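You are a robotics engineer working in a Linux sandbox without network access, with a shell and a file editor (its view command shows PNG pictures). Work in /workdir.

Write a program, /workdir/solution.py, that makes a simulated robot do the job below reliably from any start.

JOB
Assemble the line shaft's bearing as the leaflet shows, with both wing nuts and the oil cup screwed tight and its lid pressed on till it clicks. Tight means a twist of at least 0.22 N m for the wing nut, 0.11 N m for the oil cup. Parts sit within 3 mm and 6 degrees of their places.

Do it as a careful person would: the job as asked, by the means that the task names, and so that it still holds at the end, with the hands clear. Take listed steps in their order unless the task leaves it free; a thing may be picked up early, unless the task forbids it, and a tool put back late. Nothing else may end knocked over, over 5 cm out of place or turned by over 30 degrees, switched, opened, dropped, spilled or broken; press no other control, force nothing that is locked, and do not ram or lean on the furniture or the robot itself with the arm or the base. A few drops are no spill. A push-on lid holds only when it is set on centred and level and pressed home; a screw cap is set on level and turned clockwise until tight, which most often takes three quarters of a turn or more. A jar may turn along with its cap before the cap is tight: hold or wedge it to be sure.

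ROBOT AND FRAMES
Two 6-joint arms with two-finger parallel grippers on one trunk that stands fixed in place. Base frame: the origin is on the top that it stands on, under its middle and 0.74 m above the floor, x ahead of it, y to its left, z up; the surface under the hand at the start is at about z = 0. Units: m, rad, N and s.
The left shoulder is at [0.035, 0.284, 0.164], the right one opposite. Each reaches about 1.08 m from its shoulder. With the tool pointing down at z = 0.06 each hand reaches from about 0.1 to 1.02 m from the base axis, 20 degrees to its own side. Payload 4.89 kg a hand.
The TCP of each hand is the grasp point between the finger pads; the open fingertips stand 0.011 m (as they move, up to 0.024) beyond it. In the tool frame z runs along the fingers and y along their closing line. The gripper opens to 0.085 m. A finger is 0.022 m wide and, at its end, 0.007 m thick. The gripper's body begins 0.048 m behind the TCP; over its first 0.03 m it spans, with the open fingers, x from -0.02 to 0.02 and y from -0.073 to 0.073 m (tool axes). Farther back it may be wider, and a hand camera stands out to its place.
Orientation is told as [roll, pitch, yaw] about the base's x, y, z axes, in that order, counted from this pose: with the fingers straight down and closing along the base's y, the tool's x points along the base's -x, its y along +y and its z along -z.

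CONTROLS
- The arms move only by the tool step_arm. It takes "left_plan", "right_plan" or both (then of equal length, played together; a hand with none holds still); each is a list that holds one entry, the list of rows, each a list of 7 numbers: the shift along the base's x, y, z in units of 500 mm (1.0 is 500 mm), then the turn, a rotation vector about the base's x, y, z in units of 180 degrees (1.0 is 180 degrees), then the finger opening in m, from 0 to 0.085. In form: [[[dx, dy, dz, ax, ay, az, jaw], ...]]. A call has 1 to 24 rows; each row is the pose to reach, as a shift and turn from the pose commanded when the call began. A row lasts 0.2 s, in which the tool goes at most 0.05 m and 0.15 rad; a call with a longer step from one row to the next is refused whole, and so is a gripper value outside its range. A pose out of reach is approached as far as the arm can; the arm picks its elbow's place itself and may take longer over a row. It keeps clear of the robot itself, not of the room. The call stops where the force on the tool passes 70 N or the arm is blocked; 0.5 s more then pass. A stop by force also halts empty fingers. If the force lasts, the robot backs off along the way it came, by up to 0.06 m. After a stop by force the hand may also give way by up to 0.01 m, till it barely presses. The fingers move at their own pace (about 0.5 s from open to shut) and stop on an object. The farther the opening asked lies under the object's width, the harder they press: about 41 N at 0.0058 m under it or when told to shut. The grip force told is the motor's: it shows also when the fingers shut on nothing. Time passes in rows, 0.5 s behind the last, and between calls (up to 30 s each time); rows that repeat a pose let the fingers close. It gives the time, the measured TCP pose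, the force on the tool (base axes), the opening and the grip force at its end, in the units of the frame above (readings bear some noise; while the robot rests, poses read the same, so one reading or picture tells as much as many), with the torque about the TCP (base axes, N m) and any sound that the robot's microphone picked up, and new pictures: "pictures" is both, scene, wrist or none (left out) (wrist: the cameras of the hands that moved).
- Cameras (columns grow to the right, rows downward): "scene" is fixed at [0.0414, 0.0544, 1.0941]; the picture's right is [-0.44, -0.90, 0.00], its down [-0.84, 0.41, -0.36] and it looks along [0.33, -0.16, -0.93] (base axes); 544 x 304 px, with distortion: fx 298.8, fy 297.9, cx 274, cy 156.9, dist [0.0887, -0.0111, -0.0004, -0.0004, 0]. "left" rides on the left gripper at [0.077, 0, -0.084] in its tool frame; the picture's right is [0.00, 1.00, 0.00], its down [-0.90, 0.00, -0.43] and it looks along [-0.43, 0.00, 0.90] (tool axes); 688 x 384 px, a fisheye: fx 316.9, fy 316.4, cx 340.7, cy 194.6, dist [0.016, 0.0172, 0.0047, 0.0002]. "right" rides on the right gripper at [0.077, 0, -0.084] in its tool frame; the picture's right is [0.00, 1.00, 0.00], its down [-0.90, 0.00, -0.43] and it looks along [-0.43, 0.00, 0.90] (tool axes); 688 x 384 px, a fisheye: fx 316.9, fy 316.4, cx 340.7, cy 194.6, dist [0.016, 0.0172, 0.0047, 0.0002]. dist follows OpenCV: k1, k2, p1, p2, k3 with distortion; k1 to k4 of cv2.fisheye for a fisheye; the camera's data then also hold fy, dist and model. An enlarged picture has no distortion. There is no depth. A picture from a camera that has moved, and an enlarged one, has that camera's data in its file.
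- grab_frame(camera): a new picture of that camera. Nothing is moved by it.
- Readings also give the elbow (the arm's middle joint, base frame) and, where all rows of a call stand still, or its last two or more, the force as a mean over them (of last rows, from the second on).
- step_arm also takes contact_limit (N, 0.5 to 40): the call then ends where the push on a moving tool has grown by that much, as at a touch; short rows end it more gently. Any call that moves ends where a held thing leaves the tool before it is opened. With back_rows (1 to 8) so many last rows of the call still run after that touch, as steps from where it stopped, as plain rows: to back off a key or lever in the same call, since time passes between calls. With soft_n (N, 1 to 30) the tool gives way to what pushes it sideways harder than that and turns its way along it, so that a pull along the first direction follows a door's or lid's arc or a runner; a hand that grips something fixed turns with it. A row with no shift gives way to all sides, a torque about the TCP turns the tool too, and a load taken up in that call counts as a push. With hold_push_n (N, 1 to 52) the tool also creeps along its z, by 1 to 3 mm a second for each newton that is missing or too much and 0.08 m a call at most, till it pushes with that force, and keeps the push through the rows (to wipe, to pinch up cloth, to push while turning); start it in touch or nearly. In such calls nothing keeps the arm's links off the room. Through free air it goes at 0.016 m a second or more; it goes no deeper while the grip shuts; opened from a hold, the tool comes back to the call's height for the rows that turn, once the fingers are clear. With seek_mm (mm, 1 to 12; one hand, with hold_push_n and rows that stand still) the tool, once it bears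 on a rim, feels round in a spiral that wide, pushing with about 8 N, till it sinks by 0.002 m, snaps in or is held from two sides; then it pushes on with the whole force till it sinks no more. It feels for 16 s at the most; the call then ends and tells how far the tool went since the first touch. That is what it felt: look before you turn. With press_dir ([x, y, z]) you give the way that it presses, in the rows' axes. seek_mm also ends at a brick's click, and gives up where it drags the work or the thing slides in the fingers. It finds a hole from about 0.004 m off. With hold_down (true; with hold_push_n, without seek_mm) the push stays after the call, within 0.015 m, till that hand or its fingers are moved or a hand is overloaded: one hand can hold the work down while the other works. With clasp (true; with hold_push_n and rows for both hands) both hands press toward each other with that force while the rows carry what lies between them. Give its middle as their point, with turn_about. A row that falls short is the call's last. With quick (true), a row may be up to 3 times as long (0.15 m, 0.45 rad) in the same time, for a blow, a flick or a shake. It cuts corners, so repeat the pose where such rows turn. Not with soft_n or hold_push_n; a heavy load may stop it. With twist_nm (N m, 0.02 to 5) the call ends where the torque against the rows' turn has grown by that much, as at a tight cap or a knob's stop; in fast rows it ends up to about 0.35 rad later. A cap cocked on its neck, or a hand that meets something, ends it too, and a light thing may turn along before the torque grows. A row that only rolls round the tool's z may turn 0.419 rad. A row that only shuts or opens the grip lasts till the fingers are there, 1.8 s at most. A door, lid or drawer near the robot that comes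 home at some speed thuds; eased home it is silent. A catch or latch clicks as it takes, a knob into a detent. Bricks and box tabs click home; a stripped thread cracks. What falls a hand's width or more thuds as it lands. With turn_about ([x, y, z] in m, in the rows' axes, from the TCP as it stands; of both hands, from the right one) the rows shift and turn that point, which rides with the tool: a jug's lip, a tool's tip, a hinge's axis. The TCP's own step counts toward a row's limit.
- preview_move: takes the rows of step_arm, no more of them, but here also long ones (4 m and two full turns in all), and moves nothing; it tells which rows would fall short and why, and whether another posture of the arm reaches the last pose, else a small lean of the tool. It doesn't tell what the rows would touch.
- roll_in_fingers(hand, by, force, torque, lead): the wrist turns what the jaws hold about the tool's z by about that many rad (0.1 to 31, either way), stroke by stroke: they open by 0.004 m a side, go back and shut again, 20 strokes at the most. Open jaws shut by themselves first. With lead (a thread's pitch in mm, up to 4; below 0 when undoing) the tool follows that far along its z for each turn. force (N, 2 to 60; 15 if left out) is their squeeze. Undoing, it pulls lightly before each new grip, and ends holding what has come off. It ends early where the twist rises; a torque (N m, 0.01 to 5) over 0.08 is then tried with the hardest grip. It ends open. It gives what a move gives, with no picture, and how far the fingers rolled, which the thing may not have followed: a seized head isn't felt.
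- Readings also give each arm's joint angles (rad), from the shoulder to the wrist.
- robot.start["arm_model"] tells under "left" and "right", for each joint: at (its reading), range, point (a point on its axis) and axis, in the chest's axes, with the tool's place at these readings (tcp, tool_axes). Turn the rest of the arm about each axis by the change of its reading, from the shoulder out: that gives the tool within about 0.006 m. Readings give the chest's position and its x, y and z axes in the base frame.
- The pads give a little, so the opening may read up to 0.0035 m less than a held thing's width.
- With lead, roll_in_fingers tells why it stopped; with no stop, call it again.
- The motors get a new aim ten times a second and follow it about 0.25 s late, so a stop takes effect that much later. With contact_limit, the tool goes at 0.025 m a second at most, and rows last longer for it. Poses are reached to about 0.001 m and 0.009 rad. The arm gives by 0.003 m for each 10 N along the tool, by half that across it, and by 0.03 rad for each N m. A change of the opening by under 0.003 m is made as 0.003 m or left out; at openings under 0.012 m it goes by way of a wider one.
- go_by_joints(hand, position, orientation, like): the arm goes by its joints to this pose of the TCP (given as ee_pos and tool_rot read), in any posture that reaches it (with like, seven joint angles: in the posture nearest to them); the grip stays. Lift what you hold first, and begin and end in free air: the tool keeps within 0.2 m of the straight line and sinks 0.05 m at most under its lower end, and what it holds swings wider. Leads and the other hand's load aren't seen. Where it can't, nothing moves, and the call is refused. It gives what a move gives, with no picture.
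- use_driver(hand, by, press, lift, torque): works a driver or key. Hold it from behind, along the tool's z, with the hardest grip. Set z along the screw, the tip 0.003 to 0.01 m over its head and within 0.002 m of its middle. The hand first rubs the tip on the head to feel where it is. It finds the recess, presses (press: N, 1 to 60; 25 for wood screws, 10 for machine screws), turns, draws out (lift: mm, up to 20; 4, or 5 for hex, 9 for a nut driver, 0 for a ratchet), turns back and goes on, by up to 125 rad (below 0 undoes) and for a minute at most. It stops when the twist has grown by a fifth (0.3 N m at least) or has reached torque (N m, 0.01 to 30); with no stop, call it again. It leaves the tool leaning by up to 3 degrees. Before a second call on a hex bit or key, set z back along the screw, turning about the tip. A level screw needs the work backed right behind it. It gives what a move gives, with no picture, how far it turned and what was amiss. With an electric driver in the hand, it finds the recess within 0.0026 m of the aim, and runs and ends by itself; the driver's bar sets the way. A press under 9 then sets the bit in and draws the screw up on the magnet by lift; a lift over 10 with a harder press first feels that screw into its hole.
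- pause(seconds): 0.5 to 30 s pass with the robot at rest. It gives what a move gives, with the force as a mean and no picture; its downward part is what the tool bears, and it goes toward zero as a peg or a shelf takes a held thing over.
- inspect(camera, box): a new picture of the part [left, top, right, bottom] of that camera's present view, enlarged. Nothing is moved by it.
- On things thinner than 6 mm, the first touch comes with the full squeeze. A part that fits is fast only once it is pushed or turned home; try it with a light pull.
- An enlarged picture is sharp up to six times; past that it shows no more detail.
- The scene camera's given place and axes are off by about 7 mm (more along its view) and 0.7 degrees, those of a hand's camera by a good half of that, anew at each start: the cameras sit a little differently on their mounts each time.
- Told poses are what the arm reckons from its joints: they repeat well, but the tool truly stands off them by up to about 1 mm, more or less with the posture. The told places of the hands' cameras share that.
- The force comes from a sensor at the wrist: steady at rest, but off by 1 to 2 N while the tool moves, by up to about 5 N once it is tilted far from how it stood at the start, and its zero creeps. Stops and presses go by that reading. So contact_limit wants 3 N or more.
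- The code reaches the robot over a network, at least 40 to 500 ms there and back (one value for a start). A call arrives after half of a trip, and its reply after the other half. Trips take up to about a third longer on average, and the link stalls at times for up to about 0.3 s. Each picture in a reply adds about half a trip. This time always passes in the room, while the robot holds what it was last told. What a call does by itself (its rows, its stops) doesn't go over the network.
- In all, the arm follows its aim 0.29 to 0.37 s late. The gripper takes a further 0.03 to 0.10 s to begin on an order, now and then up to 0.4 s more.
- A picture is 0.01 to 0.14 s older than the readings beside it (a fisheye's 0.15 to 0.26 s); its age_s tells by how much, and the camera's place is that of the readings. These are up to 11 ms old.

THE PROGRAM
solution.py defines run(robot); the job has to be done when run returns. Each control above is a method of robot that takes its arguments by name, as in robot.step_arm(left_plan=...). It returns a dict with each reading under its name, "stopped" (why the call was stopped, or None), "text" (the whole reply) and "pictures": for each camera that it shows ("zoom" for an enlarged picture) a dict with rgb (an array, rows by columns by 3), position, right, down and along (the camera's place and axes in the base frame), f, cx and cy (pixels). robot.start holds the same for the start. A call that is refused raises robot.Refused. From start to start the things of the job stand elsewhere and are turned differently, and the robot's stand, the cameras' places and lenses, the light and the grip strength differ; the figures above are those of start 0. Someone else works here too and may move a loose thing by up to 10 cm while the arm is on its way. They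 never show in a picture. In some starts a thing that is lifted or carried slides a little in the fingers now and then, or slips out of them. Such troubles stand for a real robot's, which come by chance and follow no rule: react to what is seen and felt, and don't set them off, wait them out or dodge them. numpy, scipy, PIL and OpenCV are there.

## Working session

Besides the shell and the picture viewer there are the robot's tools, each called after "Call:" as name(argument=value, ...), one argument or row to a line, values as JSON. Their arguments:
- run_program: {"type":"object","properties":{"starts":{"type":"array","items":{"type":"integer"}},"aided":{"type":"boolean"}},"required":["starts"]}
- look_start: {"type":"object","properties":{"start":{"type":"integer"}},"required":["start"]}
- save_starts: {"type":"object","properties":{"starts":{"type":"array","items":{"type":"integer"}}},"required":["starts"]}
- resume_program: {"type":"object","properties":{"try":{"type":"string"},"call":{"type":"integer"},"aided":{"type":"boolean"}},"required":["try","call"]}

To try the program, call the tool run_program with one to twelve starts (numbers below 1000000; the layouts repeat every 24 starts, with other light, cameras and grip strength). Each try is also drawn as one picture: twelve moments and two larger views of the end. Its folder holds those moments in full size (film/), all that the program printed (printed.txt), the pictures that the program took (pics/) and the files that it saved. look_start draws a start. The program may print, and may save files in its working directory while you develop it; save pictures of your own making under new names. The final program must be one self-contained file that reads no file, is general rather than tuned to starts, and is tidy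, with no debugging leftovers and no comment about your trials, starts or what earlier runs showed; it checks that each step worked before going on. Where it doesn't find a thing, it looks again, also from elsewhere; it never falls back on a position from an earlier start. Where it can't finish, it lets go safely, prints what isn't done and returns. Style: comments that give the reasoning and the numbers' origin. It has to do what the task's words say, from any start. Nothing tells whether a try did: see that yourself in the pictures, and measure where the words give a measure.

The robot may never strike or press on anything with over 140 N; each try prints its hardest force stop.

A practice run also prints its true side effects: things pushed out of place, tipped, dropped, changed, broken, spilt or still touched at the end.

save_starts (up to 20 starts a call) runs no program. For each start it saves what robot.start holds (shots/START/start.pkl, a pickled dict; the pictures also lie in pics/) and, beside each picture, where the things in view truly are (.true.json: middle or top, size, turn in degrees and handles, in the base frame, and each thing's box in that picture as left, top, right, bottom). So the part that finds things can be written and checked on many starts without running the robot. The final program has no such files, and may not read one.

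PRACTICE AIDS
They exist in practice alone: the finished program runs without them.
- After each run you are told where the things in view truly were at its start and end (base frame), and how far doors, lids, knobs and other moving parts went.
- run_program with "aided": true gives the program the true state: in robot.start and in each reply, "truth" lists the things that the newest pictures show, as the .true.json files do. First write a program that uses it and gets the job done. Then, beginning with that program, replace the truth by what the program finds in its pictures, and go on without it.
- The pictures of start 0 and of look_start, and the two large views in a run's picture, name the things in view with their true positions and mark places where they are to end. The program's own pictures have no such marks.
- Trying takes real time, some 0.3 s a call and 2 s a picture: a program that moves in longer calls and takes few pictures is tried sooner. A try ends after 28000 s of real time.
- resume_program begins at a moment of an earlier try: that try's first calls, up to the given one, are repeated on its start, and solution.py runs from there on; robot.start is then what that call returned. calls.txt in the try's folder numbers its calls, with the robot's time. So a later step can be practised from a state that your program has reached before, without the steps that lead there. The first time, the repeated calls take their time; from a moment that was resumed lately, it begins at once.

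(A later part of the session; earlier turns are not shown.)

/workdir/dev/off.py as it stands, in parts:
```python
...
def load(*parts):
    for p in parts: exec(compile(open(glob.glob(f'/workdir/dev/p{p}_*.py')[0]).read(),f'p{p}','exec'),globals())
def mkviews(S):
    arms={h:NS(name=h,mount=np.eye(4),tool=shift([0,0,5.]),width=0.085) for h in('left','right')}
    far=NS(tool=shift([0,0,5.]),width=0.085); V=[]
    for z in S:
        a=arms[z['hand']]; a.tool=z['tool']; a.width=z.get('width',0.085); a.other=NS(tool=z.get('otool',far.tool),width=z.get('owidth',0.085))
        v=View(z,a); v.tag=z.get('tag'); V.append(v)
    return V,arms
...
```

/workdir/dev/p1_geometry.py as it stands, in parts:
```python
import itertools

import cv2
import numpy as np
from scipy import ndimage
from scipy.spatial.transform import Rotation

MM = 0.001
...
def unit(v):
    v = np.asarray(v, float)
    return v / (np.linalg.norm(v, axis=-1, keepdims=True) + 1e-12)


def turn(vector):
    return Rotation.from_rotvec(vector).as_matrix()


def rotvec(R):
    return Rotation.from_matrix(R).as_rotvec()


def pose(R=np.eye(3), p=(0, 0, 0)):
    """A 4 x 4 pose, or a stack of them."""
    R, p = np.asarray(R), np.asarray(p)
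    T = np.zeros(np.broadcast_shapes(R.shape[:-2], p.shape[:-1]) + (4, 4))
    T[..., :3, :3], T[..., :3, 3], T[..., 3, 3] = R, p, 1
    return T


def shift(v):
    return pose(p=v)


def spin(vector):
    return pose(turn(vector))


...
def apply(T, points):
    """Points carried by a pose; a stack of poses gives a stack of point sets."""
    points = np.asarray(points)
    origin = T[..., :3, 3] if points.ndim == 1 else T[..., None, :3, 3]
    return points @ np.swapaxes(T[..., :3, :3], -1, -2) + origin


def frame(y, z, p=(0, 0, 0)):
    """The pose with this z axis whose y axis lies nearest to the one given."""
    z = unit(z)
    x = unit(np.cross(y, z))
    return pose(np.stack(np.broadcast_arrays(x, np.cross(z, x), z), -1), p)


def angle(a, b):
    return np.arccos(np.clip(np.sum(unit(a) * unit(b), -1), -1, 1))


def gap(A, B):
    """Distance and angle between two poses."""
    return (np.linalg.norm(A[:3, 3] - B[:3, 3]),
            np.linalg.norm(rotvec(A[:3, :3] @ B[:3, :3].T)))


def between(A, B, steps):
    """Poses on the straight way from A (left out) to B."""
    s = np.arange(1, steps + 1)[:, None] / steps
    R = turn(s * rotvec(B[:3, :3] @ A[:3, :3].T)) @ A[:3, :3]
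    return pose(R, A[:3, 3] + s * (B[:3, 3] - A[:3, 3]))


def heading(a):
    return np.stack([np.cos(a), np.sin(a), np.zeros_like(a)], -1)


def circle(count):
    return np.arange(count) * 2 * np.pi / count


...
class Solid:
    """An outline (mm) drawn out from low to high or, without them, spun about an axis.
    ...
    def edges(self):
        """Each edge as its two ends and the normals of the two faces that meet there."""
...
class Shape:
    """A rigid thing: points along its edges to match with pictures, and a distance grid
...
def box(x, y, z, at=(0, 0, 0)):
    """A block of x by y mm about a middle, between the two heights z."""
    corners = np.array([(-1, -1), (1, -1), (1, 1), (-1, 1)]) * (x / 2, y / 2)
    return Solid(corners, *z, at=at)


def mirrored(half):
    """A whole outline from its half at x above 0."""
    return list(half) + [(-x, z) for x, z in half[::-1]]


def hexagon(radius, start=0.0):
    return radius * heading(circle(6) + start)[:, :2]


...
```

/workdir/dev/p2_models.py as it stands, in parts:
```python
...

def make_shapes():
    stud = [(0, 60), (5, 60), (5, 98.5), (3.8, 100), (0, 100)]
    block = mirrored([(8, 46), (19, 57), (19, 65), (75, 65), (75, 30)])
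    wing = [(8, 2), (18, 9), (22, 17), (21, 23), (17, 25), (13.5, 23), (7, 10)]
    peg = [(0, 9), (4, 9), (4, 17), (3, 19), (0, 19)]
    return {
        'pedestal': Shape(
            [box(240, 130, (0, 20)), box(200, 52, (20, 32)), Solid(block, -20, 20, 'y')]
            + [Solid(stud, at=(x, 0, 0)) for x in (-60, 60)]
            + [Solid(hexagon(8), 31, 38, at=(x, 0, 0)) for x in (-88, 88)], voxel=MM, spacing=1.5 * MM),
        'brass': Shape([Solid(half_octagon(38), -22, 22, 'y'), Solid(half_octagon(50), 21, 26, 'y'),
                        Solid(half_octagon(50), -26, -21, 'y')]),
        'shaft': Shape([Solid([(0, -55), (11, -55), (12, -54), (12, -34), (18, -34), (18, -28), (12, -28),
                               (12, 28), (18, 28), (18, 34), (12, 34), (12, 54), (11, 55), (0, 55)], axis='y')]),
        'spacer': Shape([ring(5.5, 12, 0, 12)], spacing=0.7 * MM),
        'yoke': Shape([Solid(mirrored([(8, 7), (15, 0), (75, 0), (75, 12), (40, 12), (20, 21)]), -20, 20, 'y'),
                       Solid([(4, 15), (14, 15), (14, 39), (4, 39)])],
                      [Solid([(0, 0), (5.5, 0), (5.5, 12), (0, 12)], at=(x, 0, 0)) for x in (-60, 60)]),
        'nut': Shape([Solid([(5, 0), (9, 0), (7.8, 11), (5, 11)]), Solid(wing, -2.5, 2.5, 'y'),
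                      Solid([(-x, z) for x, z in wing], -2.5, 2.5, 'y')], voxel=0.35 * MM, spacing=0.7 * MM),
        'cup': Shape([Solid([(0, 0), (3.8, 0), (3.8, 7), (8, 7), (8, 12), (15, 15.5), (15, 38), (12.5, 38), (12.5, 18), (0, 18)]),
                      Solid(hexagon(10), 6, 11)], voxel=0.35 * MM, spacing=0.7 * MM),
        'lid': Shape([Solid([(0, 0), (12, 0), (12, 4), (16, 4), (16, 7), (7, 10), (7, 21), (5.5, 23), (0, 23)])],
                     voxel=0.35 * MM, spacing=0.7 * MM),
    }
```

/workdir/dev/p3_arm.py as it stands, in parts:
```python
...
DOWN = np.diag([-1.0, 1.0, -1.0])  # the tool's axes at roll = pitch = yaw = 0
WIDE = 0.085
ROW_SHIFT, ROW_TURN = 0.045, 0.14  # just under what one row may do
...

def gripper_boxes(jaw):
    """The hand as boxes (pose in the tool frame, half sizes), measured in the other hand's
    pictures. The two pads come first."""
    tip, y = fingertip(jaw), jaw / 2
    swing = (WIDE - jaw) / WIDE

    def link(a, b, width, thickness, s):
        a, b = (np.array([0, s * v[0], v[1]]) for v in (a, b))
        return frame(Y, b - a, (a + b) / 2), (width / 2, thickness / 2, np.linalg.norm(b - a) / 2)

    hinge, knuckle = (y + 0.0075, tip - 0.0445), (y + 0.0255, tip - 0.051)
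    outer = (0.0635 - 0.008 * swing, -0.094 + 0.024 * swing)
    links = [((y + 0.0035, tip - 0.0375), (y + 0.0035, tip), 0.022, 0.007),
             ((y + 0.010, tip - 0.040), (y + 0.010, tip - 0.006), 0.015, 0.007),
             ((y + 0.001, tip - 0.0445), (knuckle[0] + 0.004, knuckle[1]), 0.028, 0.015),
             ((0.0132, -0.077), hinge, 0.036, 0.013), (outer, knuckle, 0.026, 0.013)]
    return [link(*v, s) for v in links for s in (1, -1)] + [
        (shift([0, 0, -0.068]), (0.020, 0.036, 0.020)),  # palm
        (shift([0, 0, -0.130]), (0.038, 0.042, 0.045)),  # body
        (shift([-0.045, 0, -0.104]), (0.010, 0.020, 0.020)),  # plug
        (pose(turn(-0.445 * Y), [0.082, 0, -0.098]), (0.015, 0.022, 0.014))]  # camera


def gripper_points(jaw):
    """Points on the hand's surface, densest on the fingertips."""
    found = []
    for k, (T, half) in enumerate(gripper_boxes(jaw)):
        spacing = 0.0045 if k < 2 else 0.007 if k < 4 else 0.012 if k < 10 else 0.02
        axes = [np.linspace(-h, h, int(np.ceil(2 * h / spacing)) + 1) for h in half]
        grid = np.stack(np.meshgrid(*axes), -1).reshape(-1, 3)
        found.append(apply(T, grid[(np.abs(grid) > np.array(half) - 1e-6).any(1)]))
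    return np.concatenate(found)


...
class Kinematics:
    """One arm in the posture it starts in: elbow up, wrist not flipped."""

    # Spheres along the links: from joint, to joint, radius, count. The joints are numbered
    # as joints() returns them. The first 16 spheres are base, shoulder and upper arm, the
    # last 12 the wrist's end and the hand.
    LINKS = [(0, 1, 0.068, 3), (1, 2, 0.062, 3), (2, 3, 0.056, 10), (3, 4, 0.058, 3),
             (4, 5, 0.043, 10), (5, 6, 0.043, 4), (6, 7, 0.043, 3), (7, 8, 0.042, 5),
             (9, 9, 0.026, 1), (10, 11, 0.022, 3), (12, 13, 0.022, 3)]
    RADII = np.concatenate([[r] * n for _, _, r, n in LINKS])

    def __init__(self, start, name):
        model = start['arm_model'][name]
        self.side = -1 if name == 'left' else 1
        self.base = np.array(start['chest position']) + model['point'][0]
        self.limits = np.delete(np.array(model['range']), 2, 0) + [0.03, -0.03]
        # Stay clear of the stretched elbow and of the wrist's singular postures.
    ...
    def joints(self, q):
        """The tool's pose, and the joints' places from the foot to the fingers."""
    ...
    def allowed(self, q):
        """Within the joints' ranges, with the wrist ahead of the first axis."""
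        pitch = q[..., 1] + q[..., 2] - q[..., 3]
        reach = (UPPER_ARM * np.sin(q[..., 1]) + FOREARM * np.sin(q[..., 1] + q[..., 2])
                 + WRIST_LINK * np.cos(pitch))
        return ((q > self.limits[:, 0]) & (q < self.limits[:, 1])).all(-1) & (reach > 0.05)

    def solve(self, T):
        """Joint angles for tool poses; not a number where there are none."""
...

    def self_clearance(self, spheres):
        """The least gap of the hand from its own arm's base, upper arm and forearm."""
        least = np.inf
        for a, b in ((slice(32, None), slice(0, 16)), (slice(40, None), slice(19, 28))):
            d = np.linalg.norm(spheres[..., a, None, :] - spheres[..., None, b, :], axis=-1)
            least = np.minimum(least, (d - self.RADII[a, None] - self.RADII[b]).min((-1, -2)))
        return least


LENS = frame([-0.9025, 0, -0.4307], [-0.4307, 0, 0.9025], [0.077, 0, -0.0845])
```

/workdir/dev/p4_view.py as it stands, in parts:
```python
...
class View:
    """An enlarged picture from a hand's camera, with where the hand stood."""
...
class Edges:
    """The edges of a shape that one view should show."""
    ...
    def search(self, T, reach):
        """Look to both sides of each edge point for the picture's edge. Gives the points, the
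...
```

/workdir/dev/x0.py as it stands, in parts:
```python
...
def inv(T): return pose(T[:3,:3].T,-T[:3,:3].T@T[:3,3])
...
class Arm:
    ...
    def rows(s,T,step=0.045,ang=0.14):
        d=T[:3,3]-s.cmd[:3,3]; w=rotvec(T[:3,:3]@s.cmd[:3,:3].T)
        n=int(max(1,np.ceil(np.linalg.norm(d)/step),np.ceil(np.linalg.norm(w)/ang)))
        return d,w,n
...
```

View /workdir/tmp/v.png

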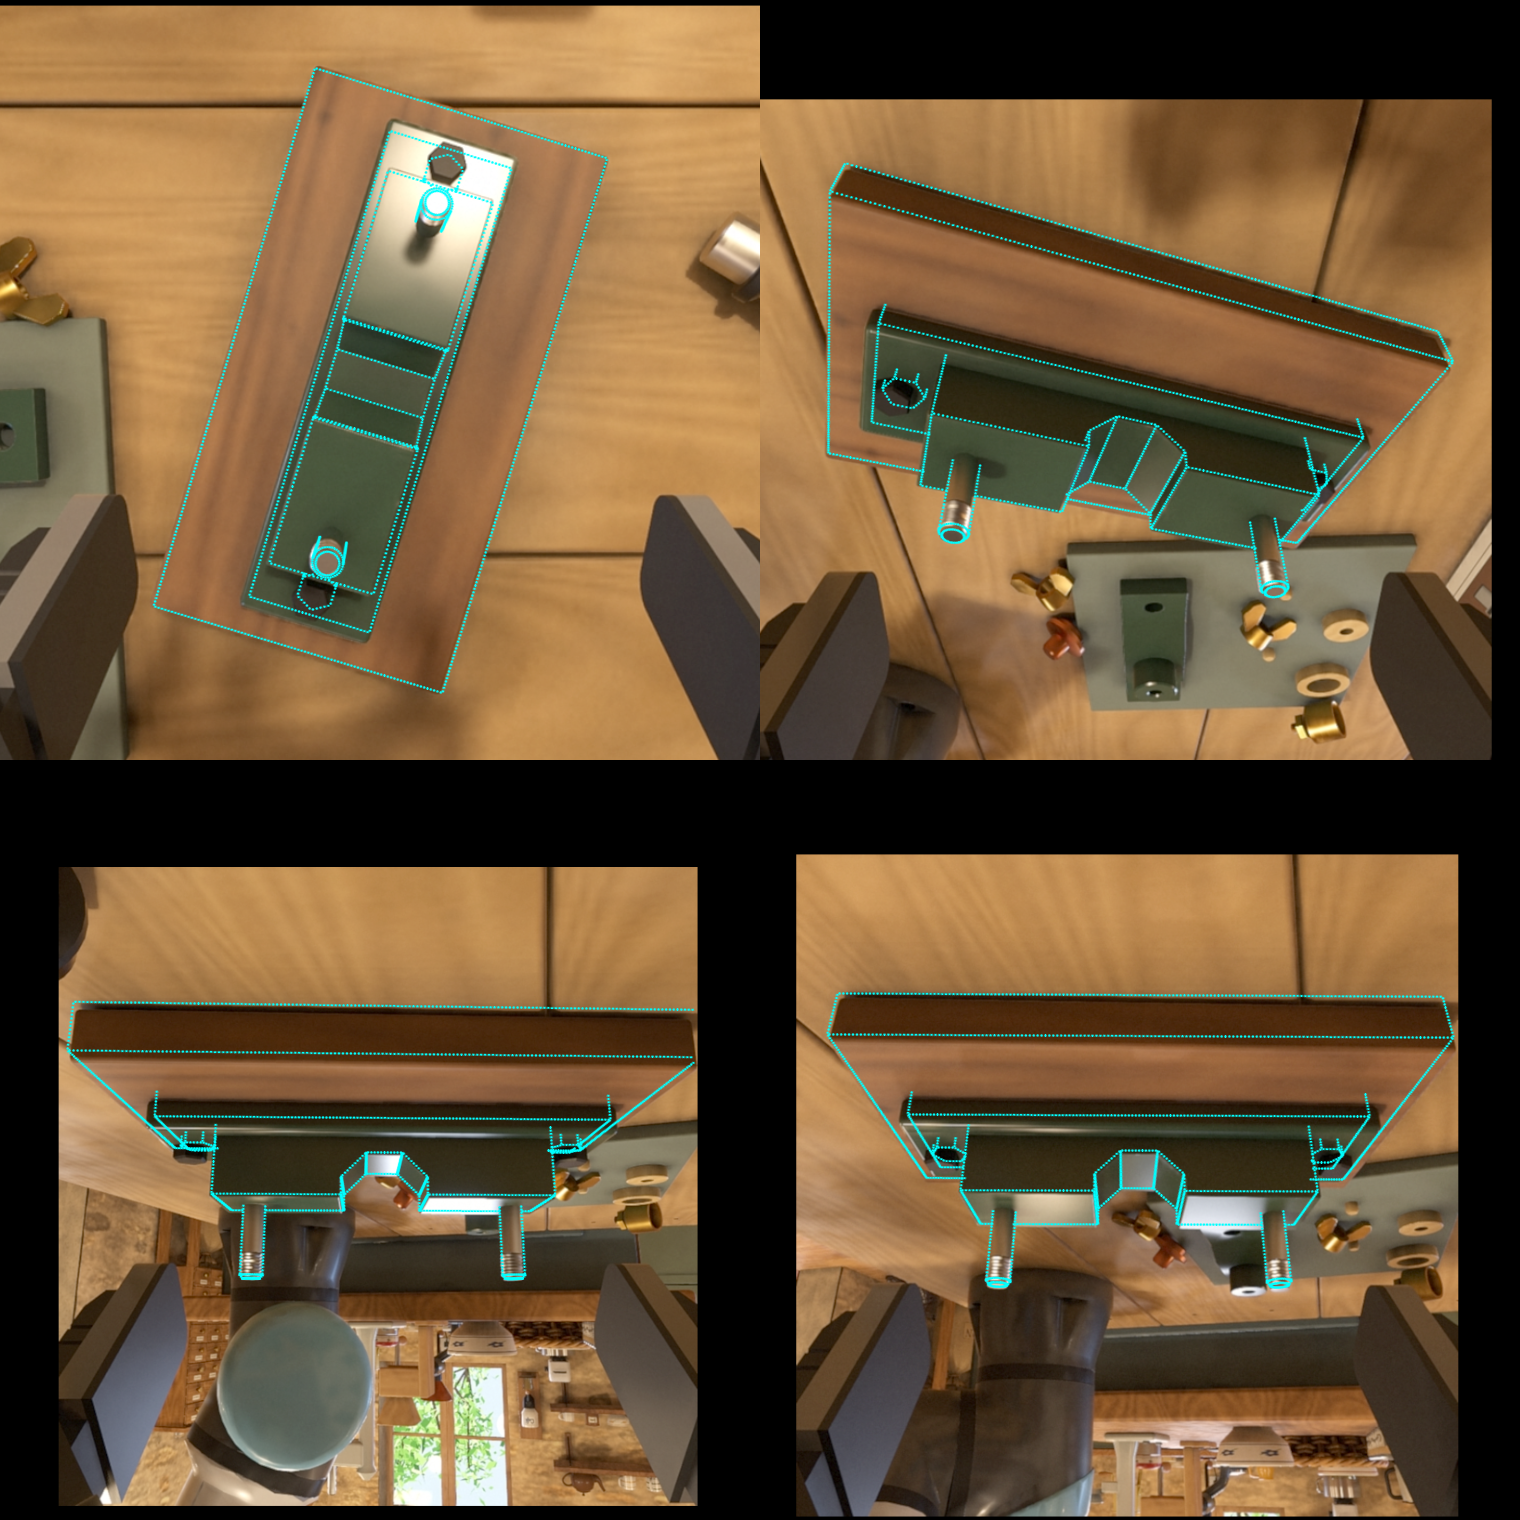

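```bash
cd /workdir; cat > dev/dims.py <<'E'
exec(open('dev/off.py').read()); load(1,2,3,4)
def all_edges(b,p):
    so,ho=b(NS(**p)); return np.concatenate([s.edges() for s in list(so)+list(ho)])[:,:2]
def dimfit(b,p,free,groups,reaches,calibrate=False,prior=1.5,**kw):
    """groups: list of (thing, views)"""
    p=dict(p); p0=dict(p)
    for reach in reaches:
        so,ho=b(NS(**p)); sh=Shape(so,ho,**kw); E=all_edges(b,p)
        a=E[:,0]; e=E[:,1]-a; K=np.zeros(len(sh.points),int); S=np.zeros(len(K))
        for c in range(0,len(K),500):
            d=sh.points[c:c+500,None]-a; s=np.clip((d*e).sum(-1)/((e*e).sum(-1)+1e-15),0,1); k=np.linalg.norm(d-s[...,None]*e,axis=-1).argmin(1); K[c:c+500]=k; S[c:c+500]=s[np.arange(len(k)),k]
        D=[]
        for n in free:
            q=dict(p); q[n]+=0.01; dE=(all_edges(b,q)-E)/0.01/MM; D.append(dE[K,0]*(1-S[:,None])+dE[K,1]*S[:,None])
        D=np.stack(D,-1); nf=len(free); nv=sum(len(v) for _,v in groups)
        N=nf+6*len(groups)+3*nv+12; rows=[];rs=[];ws=[]; j=0; lee=[prior*MM]*nf
        for t,_ in groups: lee+=list(t.leeway)
        lee+=[0.4*MM]*3*nv+([0.01]*3+[0.005]*3 if calibrate else [1e-7]*6)*2; lee=np.array(lee)
        for g,(t,views) in enumerate(groups):
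            t.shape=sh; off=fit([t],views,[reach]*3,calibrate=calibrate); t.off=off
            for v,o in zip(views,off):
                ed=Edges(v,sh,t.T,most=1200)
                if len(ed.points)<12: j+=1; continue
                P,m,r,c=ed.search(shift(o)@t.T,reach); r=r+m@o; row=np.zeros((len(P),N)); l=m@t.T[:3,:3]
                row[:,:nf]=np.einsum('ki,kij->kj',l,D[ed.index]); row[:,nf+6*g:nf+6*g+6]=np.hstack([np.cross(ed.points-sh.middle,l),l])
                k=nf+6*len(groups)+3*j; row[:,k:k+3]=m; j+=1
                k=N-12+6*(v.arm.name=='right'); l=m@v.T[:3,:3]; row[:,k:k+6]=-np.hstack([np.cross(apply(inv(v.T),P),l),l])
                rows.append(row); rs.append(r); ws.append(300*ed.weight*c/(0.3*reach)**2)
        J,r,w=map(np.concatenate,(rows,rs,ws)); x=np.zeros(N); st=np.zeros(N); st[:nf]=[(p[n]-p0[n])*MM for n in free]
        for sc in (2,1,0.5,0.3,0.3):
            tr=w/(1+((r-J@x)/(sc*reach))**2); H=J.T@(J*tr[:,None])+np.diag(lee**-2.); x=np.linalg.solve(H,J.T@(tr*r)-st/lee**2)
        for n,d in zip(free,x): p[n]+=d/MM
    sd=np.sqrt(np.diag(np.linalg.inv(H)))/MM
    print(' '.join(f'{n}={p[n]:.2f}'+('?' if s>0.15 else '') for n,s in zip(free,sd)),'| match',[round(t.match,2) for t,_ in groups])
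    return p
def ped(p):
    stud=[(0,60),(p.sr,60),(p.sr,p.sz),(p.st,100),(0,100)]
    block=mirrored([(p.ox,p.oz),(p.o2x,p.o2z),(p.o3x,p.bz),(p.bx,p.bz),(p.bx,30)])
    return [box(240,130,(0,p.wz)),box(2*p.px,2*p.py,(p.wz,p.pz)),Solid(block,-p.by,p.by,'y')]+[Solid(stud,at=(x,0,0)) for x in(-p.sx,p.sx)]+[Solid(hexagon(p.hr),31,p.hz,at=(x,0,0)) for x in(-p.hx,p.hx)],[]
E
cat > tmp/a.py <<'E'
exec(open('dev/dims.py').read())
V,arms=mkviews(pickle.load(open('runs/007_start8/shots.pkl','rb')))
cal=pickle.load(open('tmp/cal.pkl','rb'))
for h in arms: arms[h].mount=cal[h]
t=NS(T=pose(turn(np.radians(163)*Z),[0.261,-0.081,0]),leeway=[1e-5,1e-5,0.1,0.01,0.01,1e-5])
W=[v for v in V if v.tag=='ped']
p=dict(sr=5,sz=98.5,st=3.8,ox=8,oz=46,o2x=19,o2z=57,o3x=19,bz=65,bx=75,wz=20,px=103,py=28,pz=32,by=20,sx=60,hr=8,hz=39,hx=90)
p=dimfit(ped,p,list(p),[(t,W)],np.array([2.5,2,1.5,1.2,1,0.8])*MM,calibrate=True,voxel=MM,spacing=1.5*MM)
print(np.round(t.off*1000,2).T, t.T[:3,3])
for h,a in arms.items(): print(h,np.degrees(rotvec(a.mount[:3,:3])).round(2),(a.mount[:3,3]*1000).round(2))
pickle.dump({h:a.mount for h,a in arms.items()},open('tmp/cal2.pkl','wb'))
E
time python3 tmp/a.py
```

```text
sr=5.02 sz=98.63 st=3.99 ox=8.22 oz=46.06 o2x=19.76 o2z=57.31 o3x=19.34 bz=65.36 bx=76.24 wz=22.29 px=103.92 py=27.52 pz=35.01 by=20.13 sx=60.07 hr=8.68 hz=38.34 hx=91.41 | match [np.float64(0.66)]
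[[-0.1  -0.29 -0.08 -0.19 -0.2  -0.33  0.04 -0.27 -0.58 -0.01  0.2   0.58
   0.31  0.04  0.25  0.22  0.25  0.14]
 [ 0.21  0.12  0.06  0.04 -0.24 -0.29 -0.06 -0.13 -0.47  0.18 -0.3  -0.02
   0.27 -0.04  0.3   0.53 -0.05 -0.09]
 [ 0.13 -0.03 -0.08  0.08  0.09  0.68  0.18  0.03  0.01  0.05  0.05 -0.35
   0.3   0.15  0.2   0.02 -0.37  0.2 ]] [ 2.60907901e-01 -8.16776670e-02  5.74049859e-06]
left [-0.37  0.25 -0.16] [-2.73  3.73 -1.27]
right [-0.1  -0.4  -0.08] [-1.71  1.34 -0.72]
real	0m13.357s
user	0m13.725s
sys	0m0.864s
```

```bash
cd /workdir
cat > dev/p5_motion.py <<'E'
# ----------------------------------------------------------- room and motion

class Trouble(Exception):
    """A step did not work; the caller may look again and try anew."""


class Thing:
    """Something on the table, with its shape and pose."""

    def __init__(self, kind, T, leeway=(0.5, 0.5, 0.5, 0.02, 0.02, 0.02)):
        self.kind, self.shape, self.T, self.leeway = kind, shapes()[kind], T, leeway
        self.match = self.shown = 0.0

    @property
    def middle(self):
        return apply(self.T, self.shape.middle)

    def distance(self, points):
        return self.shape.distance(apply(inv(self.T), points))


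FAR = 0.06  # distances from things are only worked out up to this


def distance_from(things, points, far=FAR):
    """Distance of points from the table top and the things on it."""
    nearest = np.minimum(points[..., 2], far)
    for thing in things:
        local = apply(inv(thing.T), points)
        close = ((local > thing.shape.low - far) & (local < thing.shape.high + far)).all(-1)
        if close.any():
            nearest[close] = np.minimum(nearest[close], thing.shape.distance(local[close]))
    return nearest


# The scene camera's pole, as spheres: its foot at the origin, then leaning back.
POLE = np.array([(0, 0, 0.03, 0.05), (0.015, 0, 0.075, 0.045)]
                + [(-0.22 * h, 0, 0.1 + h, 0.028) for h in np.arange(0, 0.7, 0.04)])


class Arm(Kinematics):
    """Moves one arm and keeps its readings."""

    def __init__(self, robot, name, things):
        super().__init__(robot.start, name)
        self.robot, self.name, self.things = robot, name, things
        self.other = None
        self.lens = robot.start['pictures'][name]
        self.mount = np.eye(4)  # where the camera truly sits, from where it is told to be
        self.held = self.grip = None  # the part in the hand, and its pose in the tool frame
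        self.jaw = WIDE
        self.read(robot.start)
        self.aim = self.tool  # the pose last commanded; rows count from it

    def read(self, reply):
        def value(key):
            return np.array(reply[f'{self.name}_{key}'])
        self.tool = pose(Rotation.from_euler('xyz', value('tool_rot')).as_matrix() @ DOWN,
                         value('ee_pos'))
        self.q = np.delete(value('joint angles'), 2)
        self.width = float(value('gripper_width'))
        self.force, self.torque = value('contact_force'), value('torque')
        if self.held:
            self.held.T = self.tool @ self.grip

    def call(self, control, **arguments):
        reply = getattr(self.robot, control)(**arguments)
        self.read(reply)
        self.other.read(reply)
        return reply

    def pause(self, seconds):
        return self.call('pause', seconds=seconds)

    def rows(self, poses):
        poses = np.array(poses)
        turns = rotvec(poses[:, :3, :3] @ self.aim[:3, :3].T) / np.pi
        shifts = (poses[:, :3, 3] - self.aim[:3, 3]) / 0.5
        rows = np.hstack([shifts, turns, np.full((len(poses), 1), self.jaw)])
        return {self.name + '_plan': [rows.tolist()]}

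    def follow(self, poses, **options):
        """Play the poses as rows. Gives the last reply."""
        for k in range(0, len(poses), 21):  # 21 rows turn by less than half a turn
            reply = self.call('step_arm', **self.rows(poses[k:k + 21]), **options)
            self.aim = poses[k:k + 21][-1]
            if reply['stopped'] or 'out of reach' in reply['text']:
                self.aim = self.tool
                reply['stopped'] = reply['stopped'] or 'out of reach'
                break
        return reply

    def line(self, T, step=ROW_SHIFT, **options):
        """Go straight to a pose, in rows of the given length."""
        distance, turned = gap(self.aim, T)
        count = int(max(1, np.ceil(distance / step), np.ceil(turned / ROW_TURN)))
        return self.follow(between(self.aim, T, count), **options)

    def set_jaw(self, jaw):
        self.jaw = float(np.clip(jaw, 0, WIDE))
        return self.follow([self.aim] * 2)

    def clearances(self, q, things=None, grip=None):
        """For postures: the gap to the robot itself, of the links to the room, and of the
        hand and its load to the room."""
        things = [t for t in (self.things if things is None else things) if t is not self.held]
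        T, spheres = self.spheres(q)
        radii = self.RADII
        if self.held:
            middle = apply(self.grip if grip is None else grip, self.held.shape.middle)
            spheres = np.concatenate([spheres, apply(T, middle)[..., None, :]], -2)
            radii = np.append(radii, self.held.shape.radius)
        fixed = np.vstack([POLE, np.c_[self.other.spheres(self.other.q)[1], self.RADII]])
        apart = np.linalg.norm(spheres[..., 3:, None, :] - fixed[:, :3], axis=-1)
        body = np.minimum((apart - radii[3:, None] - fixed[:, 3]).min((-1, -2)),
                          self.self_clearance(spheres[..., :len(self.RADII), :]))
        room = distance_from(things, spheres[..., 8:41, :], 0.1) - radii[8:41]
        points = gripper_points(self.jaw)[::6]
        if self.held:
            points = np.vstack([points, apply(self.grip if grip is None else grip, self.held.shape.skin[::4])])
        return body, room.min(-1), distance_from(things, apply(T, points)).min(-1)

    def route(self, goal):
        """Postures from here to the goal's, by the shortest way that keeps its distance.

        The ends may lie close to things; away from them the wanted gap grows to 35 mm, which
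        leaves room for a thing that has been moved."""
        ends = np.array([self.q, goal])
        tools = self.joints(ends)[0]
        at_ends = np.array(self.clearances(ends))
        random = np.random.default_rng(0)
        raised = [shift([0, 0, h]) @ tools for h in (0.04, 0.09, 0.16, 0.25)]
        mixed = ends[0] + random.random((40, 1)) * (ends[1] - ends[0])
        upright = np.array([0, -0.15, 1.65, 1.5, np.pi / 2, 0])
        mixed[:, 1:5] += random.random((40, 1)) * (upright - mixed)[:, 1:5]
        mixed += random.normal(0, 0.12, mixed.shape)
        nodes = np.vstack([ends, self.solve(np.concatenate(raised)), mixed])
        nodes = np.vstack([ends, nodes[2:][self.allowed(nodes[2:])]])

        def leg(a, b):
            return np.linspace(a, b, int(np.abs((b - a) * JOINT_COST).max() / 0.015) + 2)

        def free(q):
            away = np.linalg.norm(self.joints(q)[0][:, None, :3, 3] - tools[:, :3, 3], axis=-1)
            wanted = (at_ends[:, None] - 0.003 + 0.2 * away).min(-1)
            wanted = np.minimum(wanted, [[BODY_GAP], [0.035], [0.035]])
            near_end = np.abs(q[:, None] - ends).max(-1).min(-1) < 0.15
            return (np.array(self.clearances(q)) >= wanted).all(0) & (self.allowed(q) | near_end)

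        nodes = np.vstack([ends, nodes[2:][free(nodes[2:])]])
        cost = np.linalg.norm((nodes[:, None] - nodes) * JOINT_COST, axis=-1) + 0.02
        checked = set()
        for _ in range(150):
            before = csgraph.dijkstra(cost, indices=1, return_predecessors=True)[1]
            if before[0] < 0:
                break
            way = [0]
            while way[-1] != 1:
                way.append(before[way[-1]])
            for a, b in zip(way, way[1:]):
                if (a, b) not in checked and not free(leg(nodes[a], nodes[b])).all():
                    cost[a, b] = cost[b, a] = np.inf
                    break
                checked.add((a, b))
            else:
                return np.vstack([leg(nodes[a], nodes[b]) for a, b in zip(way, way[1:])])
        raise Trouble(f'no free way for the {self.name} arm')

    def travel(self, T):
        """Go to a pose through free air."""
        for _ in range(2):
            goal = self.solve(T)
            if np.isnan(goal).any():
                raise Trouble(f'a pose is out of reach of the {self.name} arm')
            poses = self.joints(self.route(goal))[0]
            poses[0], poses[-1] = self.aim, T
            rows = [self.aim]
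            for here, ahead in zip(poses, [*poses[1:], None]):
                if ahead is None or np.max(np.divide(gap(rows[-1], ahead), (ROW_SHIFT, ROW_TURN))) > 1:
                    count = np.max(np.divide(gap(rows[-1], here), (ROW_SHIFT, ROW_TURN)))
                    rows += list(between(rows[-1], here, int(count) + 1))
            reply = self.follow(rows[1:])
            if reply['stopped']:
                raise Trouble(f'the {self.name} arm was stopped: {reply["stopped"]}')
            if gap(self.tool, T)[0] < 0.006 and gap(self.tool, T)[1] < 0.04:
                return
            self.pause(1.0)
            self.aim = self.tool
        raise Trouble(f'the {self.name} arm did not arrive')

    def picture(self, point, half):
        """An enlarged picture of so much room to each side of a point."""
        local = apply(inv(self.tool @ LENS @ self.mount), point)
        lens, off_axis = self.lens, angle(local, Z)
        radius = off_axis * np.polyval([*lens['dist'][::-1], 1], off_axis ** 2) * lens['f']
        centre = radius * unit(local[:2]) + (lens['cx'], lens['cy'])
        size = np.array(lens['rgb'].shape[1::-1])
        # Past six times an enlargement shows no more.
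        reach = np.clip(np.arctan2(half, np.linalg.norm(local)) * lens['f'], size[0] / 12, size[1] / 2)
        centre = np.clip(centre, reach, size - reach)
        corners = np.rint(np.r_[centre - reach, centre + reach]).astype(int).tolist()
        return View(self.robot.inspect(camera=self.name, box=corners)['pictures']['zoom'], self)

    def viewpoints(self, point, distance, slants, rolls=12):
        """Tool poses whose camera looks at the point from these slants off the vertical, with
        the point well clear of the fingers; and their postures."""
        sights = np.array([np.sin(s) * heading(a) - np.cos(s) * Z for s in slants
                           for a in circle(12 if s else 1)])
        cameras = frame(heading(circle(rolls))[:, None], sights, point - distance * sights)
        tools = (cameras @ spin(-0.2 * X) @ inv(LENS)).reshape(-1, 4, 4)
        q = self.solve(tools)
        valid = ~np.isnan(q).any(1)
        return tools[valid], q[valid]

    def look(self, point, half, distance=0.22, slants=(0, 0.3, 0.55), cost=None):
        """Move the camera to a handy place and take an enlarged picture of a point.
        'cost' rates tool poses beside the length of the way to them."""
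        tools, q = self.viewpoints(point, distance, slants)
        rating = np.linalg.norm((q - self.q) * JOINT_COST, axis=1) + (cost(tools) if cost else 0)
        order = np.argsort(rating)
        for batch in np.array_split(order, len(order) // 20 + 1):
            body, links, hand = self.clearances(q[batch])
            for k in batch[(body > BODY_GAP + 0.005) & (links > 0.035) & (hand > 0.03)]:
                if self.in_sight(q[k], point):
                    self.travel(tools[k])
                    self.pause(SETTLE)
                    return self.picture(point, half)
        raise Trouble(f'the {self.name} camera finds no place to look from')

    def in_sight(self, q, point):
        """Whether no arm and no tall thing stands between the camera and the point."""
        T, spheres = self.spheres(q)
        sight = np.linspace(apply(T, LENS[:3, 3]), point, 14)[2:-2]
        links = np.vstack([spheres[:32], self.other.spheres(self.other.q)[1]])
        radii = np.r_[self.RADII[:32], self.RADII]
        tall = [t for t in self.things if t.shape.radius > 0.1 and t.distance(np.array([point])) > 0.01]
        return ((np.linalg.norm(sight[:, None] - links, axis=-1) - radii).min() > 0.015
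                and distance_from(tall, sight).min() > 0.006)


JOINT_COST = np.array([0.5, 0.5, 0.4, 0.25, 0.25, 0.12])  # about metres of travel per radian
BODY_GAP = 0.025
SETTLE = 1.0  # the arm creeps on for about a second after a move, and pictures lag


E
python3 - <<'E'
import re
s=open('/workdir/dev/p1_geometry.py').read()
s=s.replace("import itertools\n","import functools\n").replace("from scipy import ndimage\n","from scipy import ndimage\nfrom scipy.sparse import csgraph\n")
open('/workdir/dev/p1_geometry.py','w').write(s)
s=open('/workdir/dev/p2_models.py').read()
s=s.replace("def make_shapes():","@functools.cache\ndef shapes():")
s=s.replace("(5, 98.5), (3.8, 100)","(5, 98.6), (4, 100)").replace("mirrored([(8, 46), (19, 57), (19, 65), (75, 65), (75, 30)])","mirrored([(8, 46), (19.3, 57.3), (19.3, 65.2), (76, 65.2), (76, 30)])")
s=s.replace("[box(240, 130, (0, 20)), box(200, 52, (20, 32)),","[box(240, 130, (0, 22)), box(208, 55, (22, 35)),").replace("hexagon(8), 31, 38, at=(x, 0, 0)) for x in (-88, 88)","hexagon(8.7), 31, 38.5, at=(x, 0, 0)) for x in (-91.5, 91.5)")
s=s.replace("        'brass':","        'leaflet': Shape([Solid([(-97, 0), (97, 0), (97, 265), (75, 265)], -210, 210, 'y')], voxel=4 * MM, spacing=4 * MM),\n        'brass':")
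open('/workdir/dev/p2_models.py','w').write(s)
s=open('/workdir/dev/p3_arm.py').read()
s=s.replace("def gripper_points(jaw):","@functools.lru_cache(64)\ndef gripper_points(jaw):").replace("def gripper_boxes(jaw):","@functools.lru_cache(64)\ndef gripper_boxes(jaw):")
open('/workdir/dev/p3_arm.py','w').write(s)
E
cat dev/p[1-5]_*.py > solution.py; cat >> solution.py <<'E'
import pickle, time
def run(robot):
    things=[]
    L,R=Arm(robot,'left',things),Arm(robot,'right',things); L.other,R.other=R,L
    t0=time.time()
    for A in (L,R): A.line(pose(DOWN,[0.42,A.tool[1,3],0.36]))
    R.travel(pose(DOWN,[0.35,-0.55,0.35])); L.travel(pose(DOWN,[0.36,0.3,0.22]))
    print(time.time()-t0,L.pause(0.5)['t'])
    rnd=np.random.default_rng(1); out=[]
    for i in range(160):
        tgt=[rnd.uniform(0.08,0.24),rnd.uniform(0.15,0.55),rnd.uniform(0.02,0.08)]
        tilt=rnd.uniform(0,0.8)*heading(np.array(rnd.uniform(0,6.28)))
        T=pose(turn(tilt)@turn(Z*rnd.uniform(-2.6,2.6))@DOWN,tgt)
        mid=pose(T[:3,:3],[0.38,tgt[1]-0.05,0.12])
        P=np.concatenate([between(L.aim,mid,4),between(mid,T,20)])
        o=robot.preview_move(**L.rows(P)); out.append((P,o['text']))
    pickle.dump(out,open('prev.pkl','wb'))
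    print(time.time()-t0)
    t0=time.time(); a=L.pause(30)['t']; print('30 s pause',time.time()-t0)
    # what the commanded pose is after rows that fall short
    L.travel(pose(DOWN,[0.33,0.40,0.12])); A=L.aim
    o=L.call('step_arm',**L.rows(between(A,pose(DOWN,[0.18,0.42,0.12]),6))); print(o['text']); print(o['stopped'])
    L.pause(1); print(L.tool[:3,3])
    L.call('step_arm',left_plan=[[[0.08,0,0,0,0,0,0.085],[0.16,0,0,0,0,0,0.085]]]); L.pause(1); print(L.tool[:3,3])
    L.aim=L.tool; L.line(shift([0.05,0,0.05])@L.aim)
    for k in range(8): L.pause(0.5); print(np.round((L.tool[:3,3]-L.aim[:3,3])*1000,2),np.round(rotvec(L.tool[:3,:3]@L.aim[:3,:3].T),4))
E
```

```text
(no output)
```

Call:
run_program(
  starts=[2],
  aided=true,
)

```text
start 2: the program ran to its end; ended at 86 s after 180 calls; force stops 0; side effects: none; picture: runs/008_start2/film.png
truly, at the start (base frame, m): bearing pedestal middle [0.319, 0.077, 0.05], turned 98.0 degrees; half brass middle [0.281, 0.422, 0.024], turned 115.0 degrees; half brass middle [0.369, 0.357, 0.023], turned 91.0 degrees; collared shaft middle [0.461, 0.41, 0.018], turned 3.0 degrees; boxwood spacer middle [0.435, 0.205, 0.006], turned 83.0 degrees; boxwood spacer middle [0.217, 0.245, 0.006], turned -153.0 degrees; iron yoke middle [0.257, -0.149, 0.03], turned 155.0 degrees; wing nut middle [0.36, -0.207, 0.017], turned 72.0 degrees; wing nut middle [0.215, -0.256, 0.01], turned 37.0 degrees; oil cup middle [0.501, -0.302, 0.015], turned 132.0 degrees; oil cup lid middle [0.339, -0.272, 0.022], turned 138.0 degrees; lantern leaflet middle [0.941, 0.32, 0.133], turned 90.0 degrees; bearing leaflet middle [0.57, 0.103, 0.133], turned -89.0 degrees; right bearing board middle [0.331, -0.195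, 0.01], turned -94.0 degrees; left bearing board middle [0.334, 0.355, 0.015], turned -89.0 degrees
truly, at the end (base frame, m): bearing pedestal middle [0.319, 0.077, 0.05], turned 98.0 degrees; half brass middle [0.281, 0.422, 0.024], turned 115.0 degrees; half brass middle [0.369, 0.357, 0.023], turned 91.0 degrees; collared shaft middle [0.461, 0.41, 0.018], turned 3.0 degrees; boxwood spacer middle [0.435, 0.205, 0.006], turned 83.0 degrees; boxwood spacer middle [0.217, 0.245, 0.006], turned -153.0 degrees; iron yoke middle [0.257, -0.149, 0.03], turned 155.0 degrees; wing nut middle [0.36, -0.207, 0.017], turned 72.0 degrees; wing nut middle [0.215, -0.256, 0.01], turned 37.0 degrees; oil cup middle [0.501, -0.302, 0.015], turned 132.0 degrees; oil cup lid middle [0.339, -0.272, 0.022], turned 138.0 degrees; left bearing board middle [0.334, 0.355, 0.015], turned -89.0 degrees; new carrot seed tin middle [0.42, -0.68, 0.141], turned -74.0 degrees; stone dish middle [0.23, -0.7, 0.146], turned -14.0 degrees; bearing leaflet middle [0.57, 0.103, 0.133], turned -89.0 degrees
truly, parts that move: cabbage seed drawer slides from 0 (shut) to 195 (open) mm: 0 at the start, 0 to 0 on the way, 0 at the end
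4.701247215270996 9.7
56.01669478416443
30 s pause 13.56052827835083
t: 70.9
left_ee_pos: [0.2573, 0.4096, 0.1193]
left_tool_rot: [0.0, -0.002, 0.0]
left_contact_force: [0.0, 0.0, -0.2]
left_torque: [0.01, 0.0, 0.01]
left_gripper_width: 0.0852
left_grip_force: 0.1
left_joint angles: [-0.695, -0.942, 0.0, 2.648, 1.707, 1.569, -0.695]
left_elbow: [-0.2, 0.1939, 0.4138]
left hand out of reach, approached as far as the arm can: row 4 (row 4: the arm would meet the robot's body; short by 0.027 m and 0.0 rad)
right_ee_pos: [0.3494, -0.5491, 0.35]
right_tool_rot: [0.002, -0.002, 0.0]
right_contact_force: [0.4, 0.2, 0.5]
right_torque: [0.0, 0.05, 0.01]
right_gripper_width: 0.0852
right_grip_force: 0.1
right_joint angles: [-0.859, -0.494, 0.0, 1.927, 1.433, 1.569, -0.859]
right_elbow: [-0.066, -0.2629, 0.538]
left joints allow a turn about the tool's z of: [0.0, 0.0]
chest position: [0.0001, -0.0001, 0.1641]
chest axes: [[1.0, 0.0, 0.0], [0.0, 1.0, 0.0], [0.0, 0.0, 1.0]]
None
[0.2574 0.4097 0.1194]
[0.337  0.4094 0.1197]
[ 0.4  0.2 -0.2] [0. 0. 0.]
[ 0.4  0.3 -0.2] [0. 0. 0.]
[ 0.4  0.2 -0.2] [0. 0. 0.]
[ 0.4  0.2 -0.2] [0. 0. 0.]
[ 0.4  0.3 -0.2] [0. 0. 0.]
[ 0.4  0.2 -0.2] [0. 0. 0.]
[ 0.4  0.2 -0.2] [0. 0. 0.]
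[ 0.4  0.3 -0.2] [0. 0. 0.]
```

```bash
cd /workdir; cat > tmp/a.py <<'E'
exec(open('dev/off.py').read()); load(1,2,3,4,5)
import re
st=pickle.load(open('shots/2/start.pkl','rb')); K=Kinematics(st,'left')
K.limits[2,1]+=0.03; K.limits[:,0]-=0.03
out=pickle.load(open('runs/008_start2/prev.pkl','rb'))
names=sum([[n]*l[3] for n,l in zip('base sh up elb fore w1 w2 w3 cam f1 f2'.split(),K.LINKS)],[])
res=[];okmin=[]
for P,t in out:
    m=re.search(r'\(row (\d+): ([^;]*); short by ([\d.]+) m and ([\d.]+)',t)
    q=K.solve(P); sp=K.spheres(q)[1]; c=K.self_clearance(sp)
    if not m: okmin.append(np.nanmin(c[4:])); continue
    r=int(m[1])-1
    if r<5: continue
    d=np.linalg.norm(sp[r,28:,None]-sp[r,None,:16],axis=-1)-K.RADII[28:,None]-K.RADII[:16]; i,j=np.unravel_index(np.argmin(d),d.shape)
    res.append((m[2][-14:],names[28+i],names[j],round(c[r-1]*1000,0),round(c[r]*1000,0),m[3],round(q[r-1,2],2)))
print(np.round(np.sort(okmin)[:25]*1000))
import collections
G=collections.defaultdict(list)
for r in res: G[r[:3]].append(r[3:5])
for k,v in G.items(): print(k,sorted([(float(a),float(b)) for a,b in v],key=lambda x:x[1])[::max(1,len(v)//12)],len(v), 'min ok',np.nanmin([a for a,b in v]),'max bad',np.nanmax([b for a,b in v]))
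E
python3 tmp/a.py 2>&1 | grep -v Warn
```

```text
  for k,v in G.items(): print(k,sorted([(float(a),float(b)) for a,b in v],key=lambda x:x[1])[::max(1,len(v)//12)],len(v), 'min ok',np.nanmin([a for a,b in v]),'max bad',np.nanmax([b for a,b in v]))
[ 18.  29.  30.  38.  40.  51.  57.  59.  62.  68.  70.  73.  73.  75.
  77.  78.  79.  84.  88.  94. 101. 102. 114. 132. 133.]
("e robot's body", 'cam', 'sh') [(16.0, -2.0), (16.0, -1.0), (20.0, 1.0), (13.0, 3.0), (22.0, 6.0), (27.0, 6.0), (18.0, 8.0), (19.0, 9.0), (24.0, 11.0), (28.0, 13.0), (25.0, 20.0), (38.0, 24.0), (44.0, 33.0)] 25 min ok 13.0 max bad 33.0
("e robot's body", 'cam', 'base') [(33.0, 22.0)] 1 min ok 33.0 max bad 22.0
("e robot's body", 'w3', 'sh') [(42.0, 25.0), (45.0, 34.0)] 2 min ok 42.0 max bad 34.0
("e robot's body", 'f1', 'sh') [(31.0, 12.0), (24.0, 13.0), (32.0, 13.0), (26.0, 13.0), (24.0, 15.0), (30.0, 15.0), (37.0, 15.0), (30.0, 16.0), (28.0, 16.0), (31.0, 19.0), (34.0, 20.0), (40.0, 21.0), (37.0, 25.0), (30.0, 25.0), (41.0, 27.0), (46.0, 28.0), (41.0, 30.0), (44.0, 30.0), (41.0, 34.0), (42.0, 36.0), (47.0, 37.0)] 21 min ok 24.0 max bad 37.0
("e robot's body", 'fore', 'base') [(40.0, 28.0), (40.0, 31.0), (43.0, 32.0), (45.0, 33.0), (46.0, 36.0), (48.0, 36.0), (43.0, 37.0), (46.0, 37.0), (44.0, 38.0), (47.0, 38.0), (45.0, 38.0), (45.0, 39.0), (47.0, 42.0)] 38 min ok 40.0 max bad 42.0
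("e robot's body", 'f1', 'base') [(19.0, 8.0), (21.0, 9.0)] 2 min ok 19.0 max bad 9.0
("e robot's body", 'f2', 'sh') [(19.0, 5.0), (24.0, 9.0), (23.0, 12.0), (29.0, 18.0), (36.0, 22.0), (38.0, 24.0), (32.0, 25.0), (37.0, 27.0), (41.0, 27.0), (39.0, 29.0), (51.0, 31.0), (39.0, 33.0), (45.0, 35.0)] 26 min ok 19.0 max bad 36.0
(' the shoulder)', 'fore', 'base') [(nan, nan), (nan, nan), (76.0, nan)] 3 min ok 76.0 max bad nan
("e robot's body", 'f2', 'base') [(30.0, 17.0), (32.0, 22.0), (35.0, 24.0)] 3 min ok 30.0 max bad 24.0
```

```bash
cd /workdir; python3 - <<'E'
s=open('/workdir/dev/p3_arm.py').read()
old=s[s.index("    def self_clearance"):s.index("LENS =")]
new='''    def self_clearance(self, spheres):
        """How far the arm is from where the robot refuses to fold it further. The spare
        gaps are those at which preview_move begins to object."""
        least = np.inf
        for a, b, spare in ((slice(32, None), slice(0, 16), 0.025), (slice(24, 32), slice(0, 3), 0.042),
                            (slice(40, None), slice(19, 28), 0.02)):
            d = np.linalg.norm(spheres[..., a, None, :] - spheres[..., None, b, :], axis=-1)
            d -= self.RADII[a, None] + self.RADII[b] + spare
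            least = np.minimum(least, d.min((-1, -2)))
        return least


'''
s=s.replace(old,new).replace("(9, 9, 0.026, 1)","(9, 9, 0.022, 1)")
open('/workdir/dev/p3_arm.py','w').write(s+"\n\n")
s=open('/workdir/dev/p5_motion.py').read()
s=s.replace("(apart - radii[3:, None] - fixed[:, 3]).min((-1, -2)),","(apart - radii[3:, None] - fixed[:, 3]).min((-1, -2)) - 0.025,").replace("BODY_GAP = 0.025","BODY_GAP = 0.015")
open('/workdir/dev/p5_motion.py','w').write(s)
E
cat dev/p[1-5]_*.py > solution.py; cat > dev/collect.py <<'E'
import pickle, time
class Spy:
    def __init__(s,r): s.r=r; s.start=r.start; s.Refused=r.Refused; s.shots=[]; s.tag=None; s.arms=None; s.truth={}
    def __getattr__(s,n): return getattr(s.r,n)
    def inspect(s,camera,box):
        o=s.r.inspect(camera=camera,box=box); a=s.arms[camera]
        z=dict(o['pictures']['zoom']); z.update(hand=camera,tool=a.tool,width=a.width,otool=a.other.tool,owidth=a.other.width,tag=s.tag,truth=o.get('truth'),q=a.q)
        s.shots.append(z); return o
def run(robot):
    robot=Spy(robot); things=[]; t0=time.time()
    L,R=Arm(robot,'left',things),Arm(robot,'right',things); L.other,R.other=R,L; robot.arms={'left':L,'right':R}
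    things+= [Thing('leaflet',shift([0.53,y,0])) for y in(-0.15,0.15)]
    ped=[t for t in robot.start['truth'] if t['name']=='bearing pedestal']
    try:
        for A in (L,R): A.line(pose(DOWN,[min(0.45,A.tool[0,3]),A.tool[1,3],max(A.tool[2,3],0.34)]))
        R.travel(pose(DOWN,[0.35,-0.55,0.35]))
        for A in (L,R):
            s=-A.side; robot.tag='wide'
            for eye,at,yaw in (([0.28,0.40,0.42],[0.30,0.38,0],0),([0.40,0.30,0.42],[0.33,0.31,0],-1.57),([0.34,0.04,0.42],[0.31,0.06,0],-2.4),([0.22,0.12,0.40],[0.36,0.12,0],0.3)):
                eye=np.array(eye)*(1,s,1); at=np.array(at)*(1,s,1)
                A.travel(frame(heading(np.array(s*yaw)),at-eye,eye)@inv(LENS)); A.pause(SETTLE); A.picture(at,1.0)
            seen={}
            for z in robot.shots:
                for t in z['truth'] or []: seen[t['name'],tuple(t['centre'])]=t
            ped=[t for t in seen.values() if t['name']=='bearing pedestal'][-1]; P=np.array(ped['centre'])
            if A is L: things.append(Thing('pedestal',pose(turn(np.radians(ped['yaw'])*Z),P*(1,1,0))))
            robot.tag='ped'
            for sight,yaw in (([0.5,0,-1],0),([0,0,-1],1.4),([0,-0.8,-1],-1.57)):
                sight=unit(sight)*(1,s,1); eye=P-0.28*sight
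                try: A.travel(frame(heading(np.array(s*yaw)),sight,eye)@spin(-0.1*X)@inv(LENS)); A.pause(SETTLE); A.picture(P,0.135)
                except Trouble as e: print('ped',e)
            parts=[t for t in seen.values() if t['name'] in (('half brass','collared shaft','boxwood spacer') if A is L else ('iron yoke','wing nut','oil cup','oil cup lid')) and t['tilt']<179]
            parts.sort(key=lambda t:abs(t['centre'][1]))
            for t in parts:
                robot.tag=(t['name'],t['centre']); P=np.array(t['centre']); half=max(t['size'])/2+0.025
                try:
                    v=A.look(P,half,slants=(0,0.3,0.55))
                    A.look(P,half,slants=(0,0.3,0.55),cost=lambda T:10.0*(angle(apply(T,LENS[:3,3])-P,v.eye-P)<0.5))
                except Trouble as e: print(t['name'],e)
            if A is L: L.travel(pose(DOWN,[0.35,0.55,0.35]))
    finally:
        pickle.dump(robot.shots,open('shots.pkl','wb')); print('real',time.time()-t0,len(robot.shots))
E
cat dev/collect.py >> solution.py
```

```text
(no output)
```

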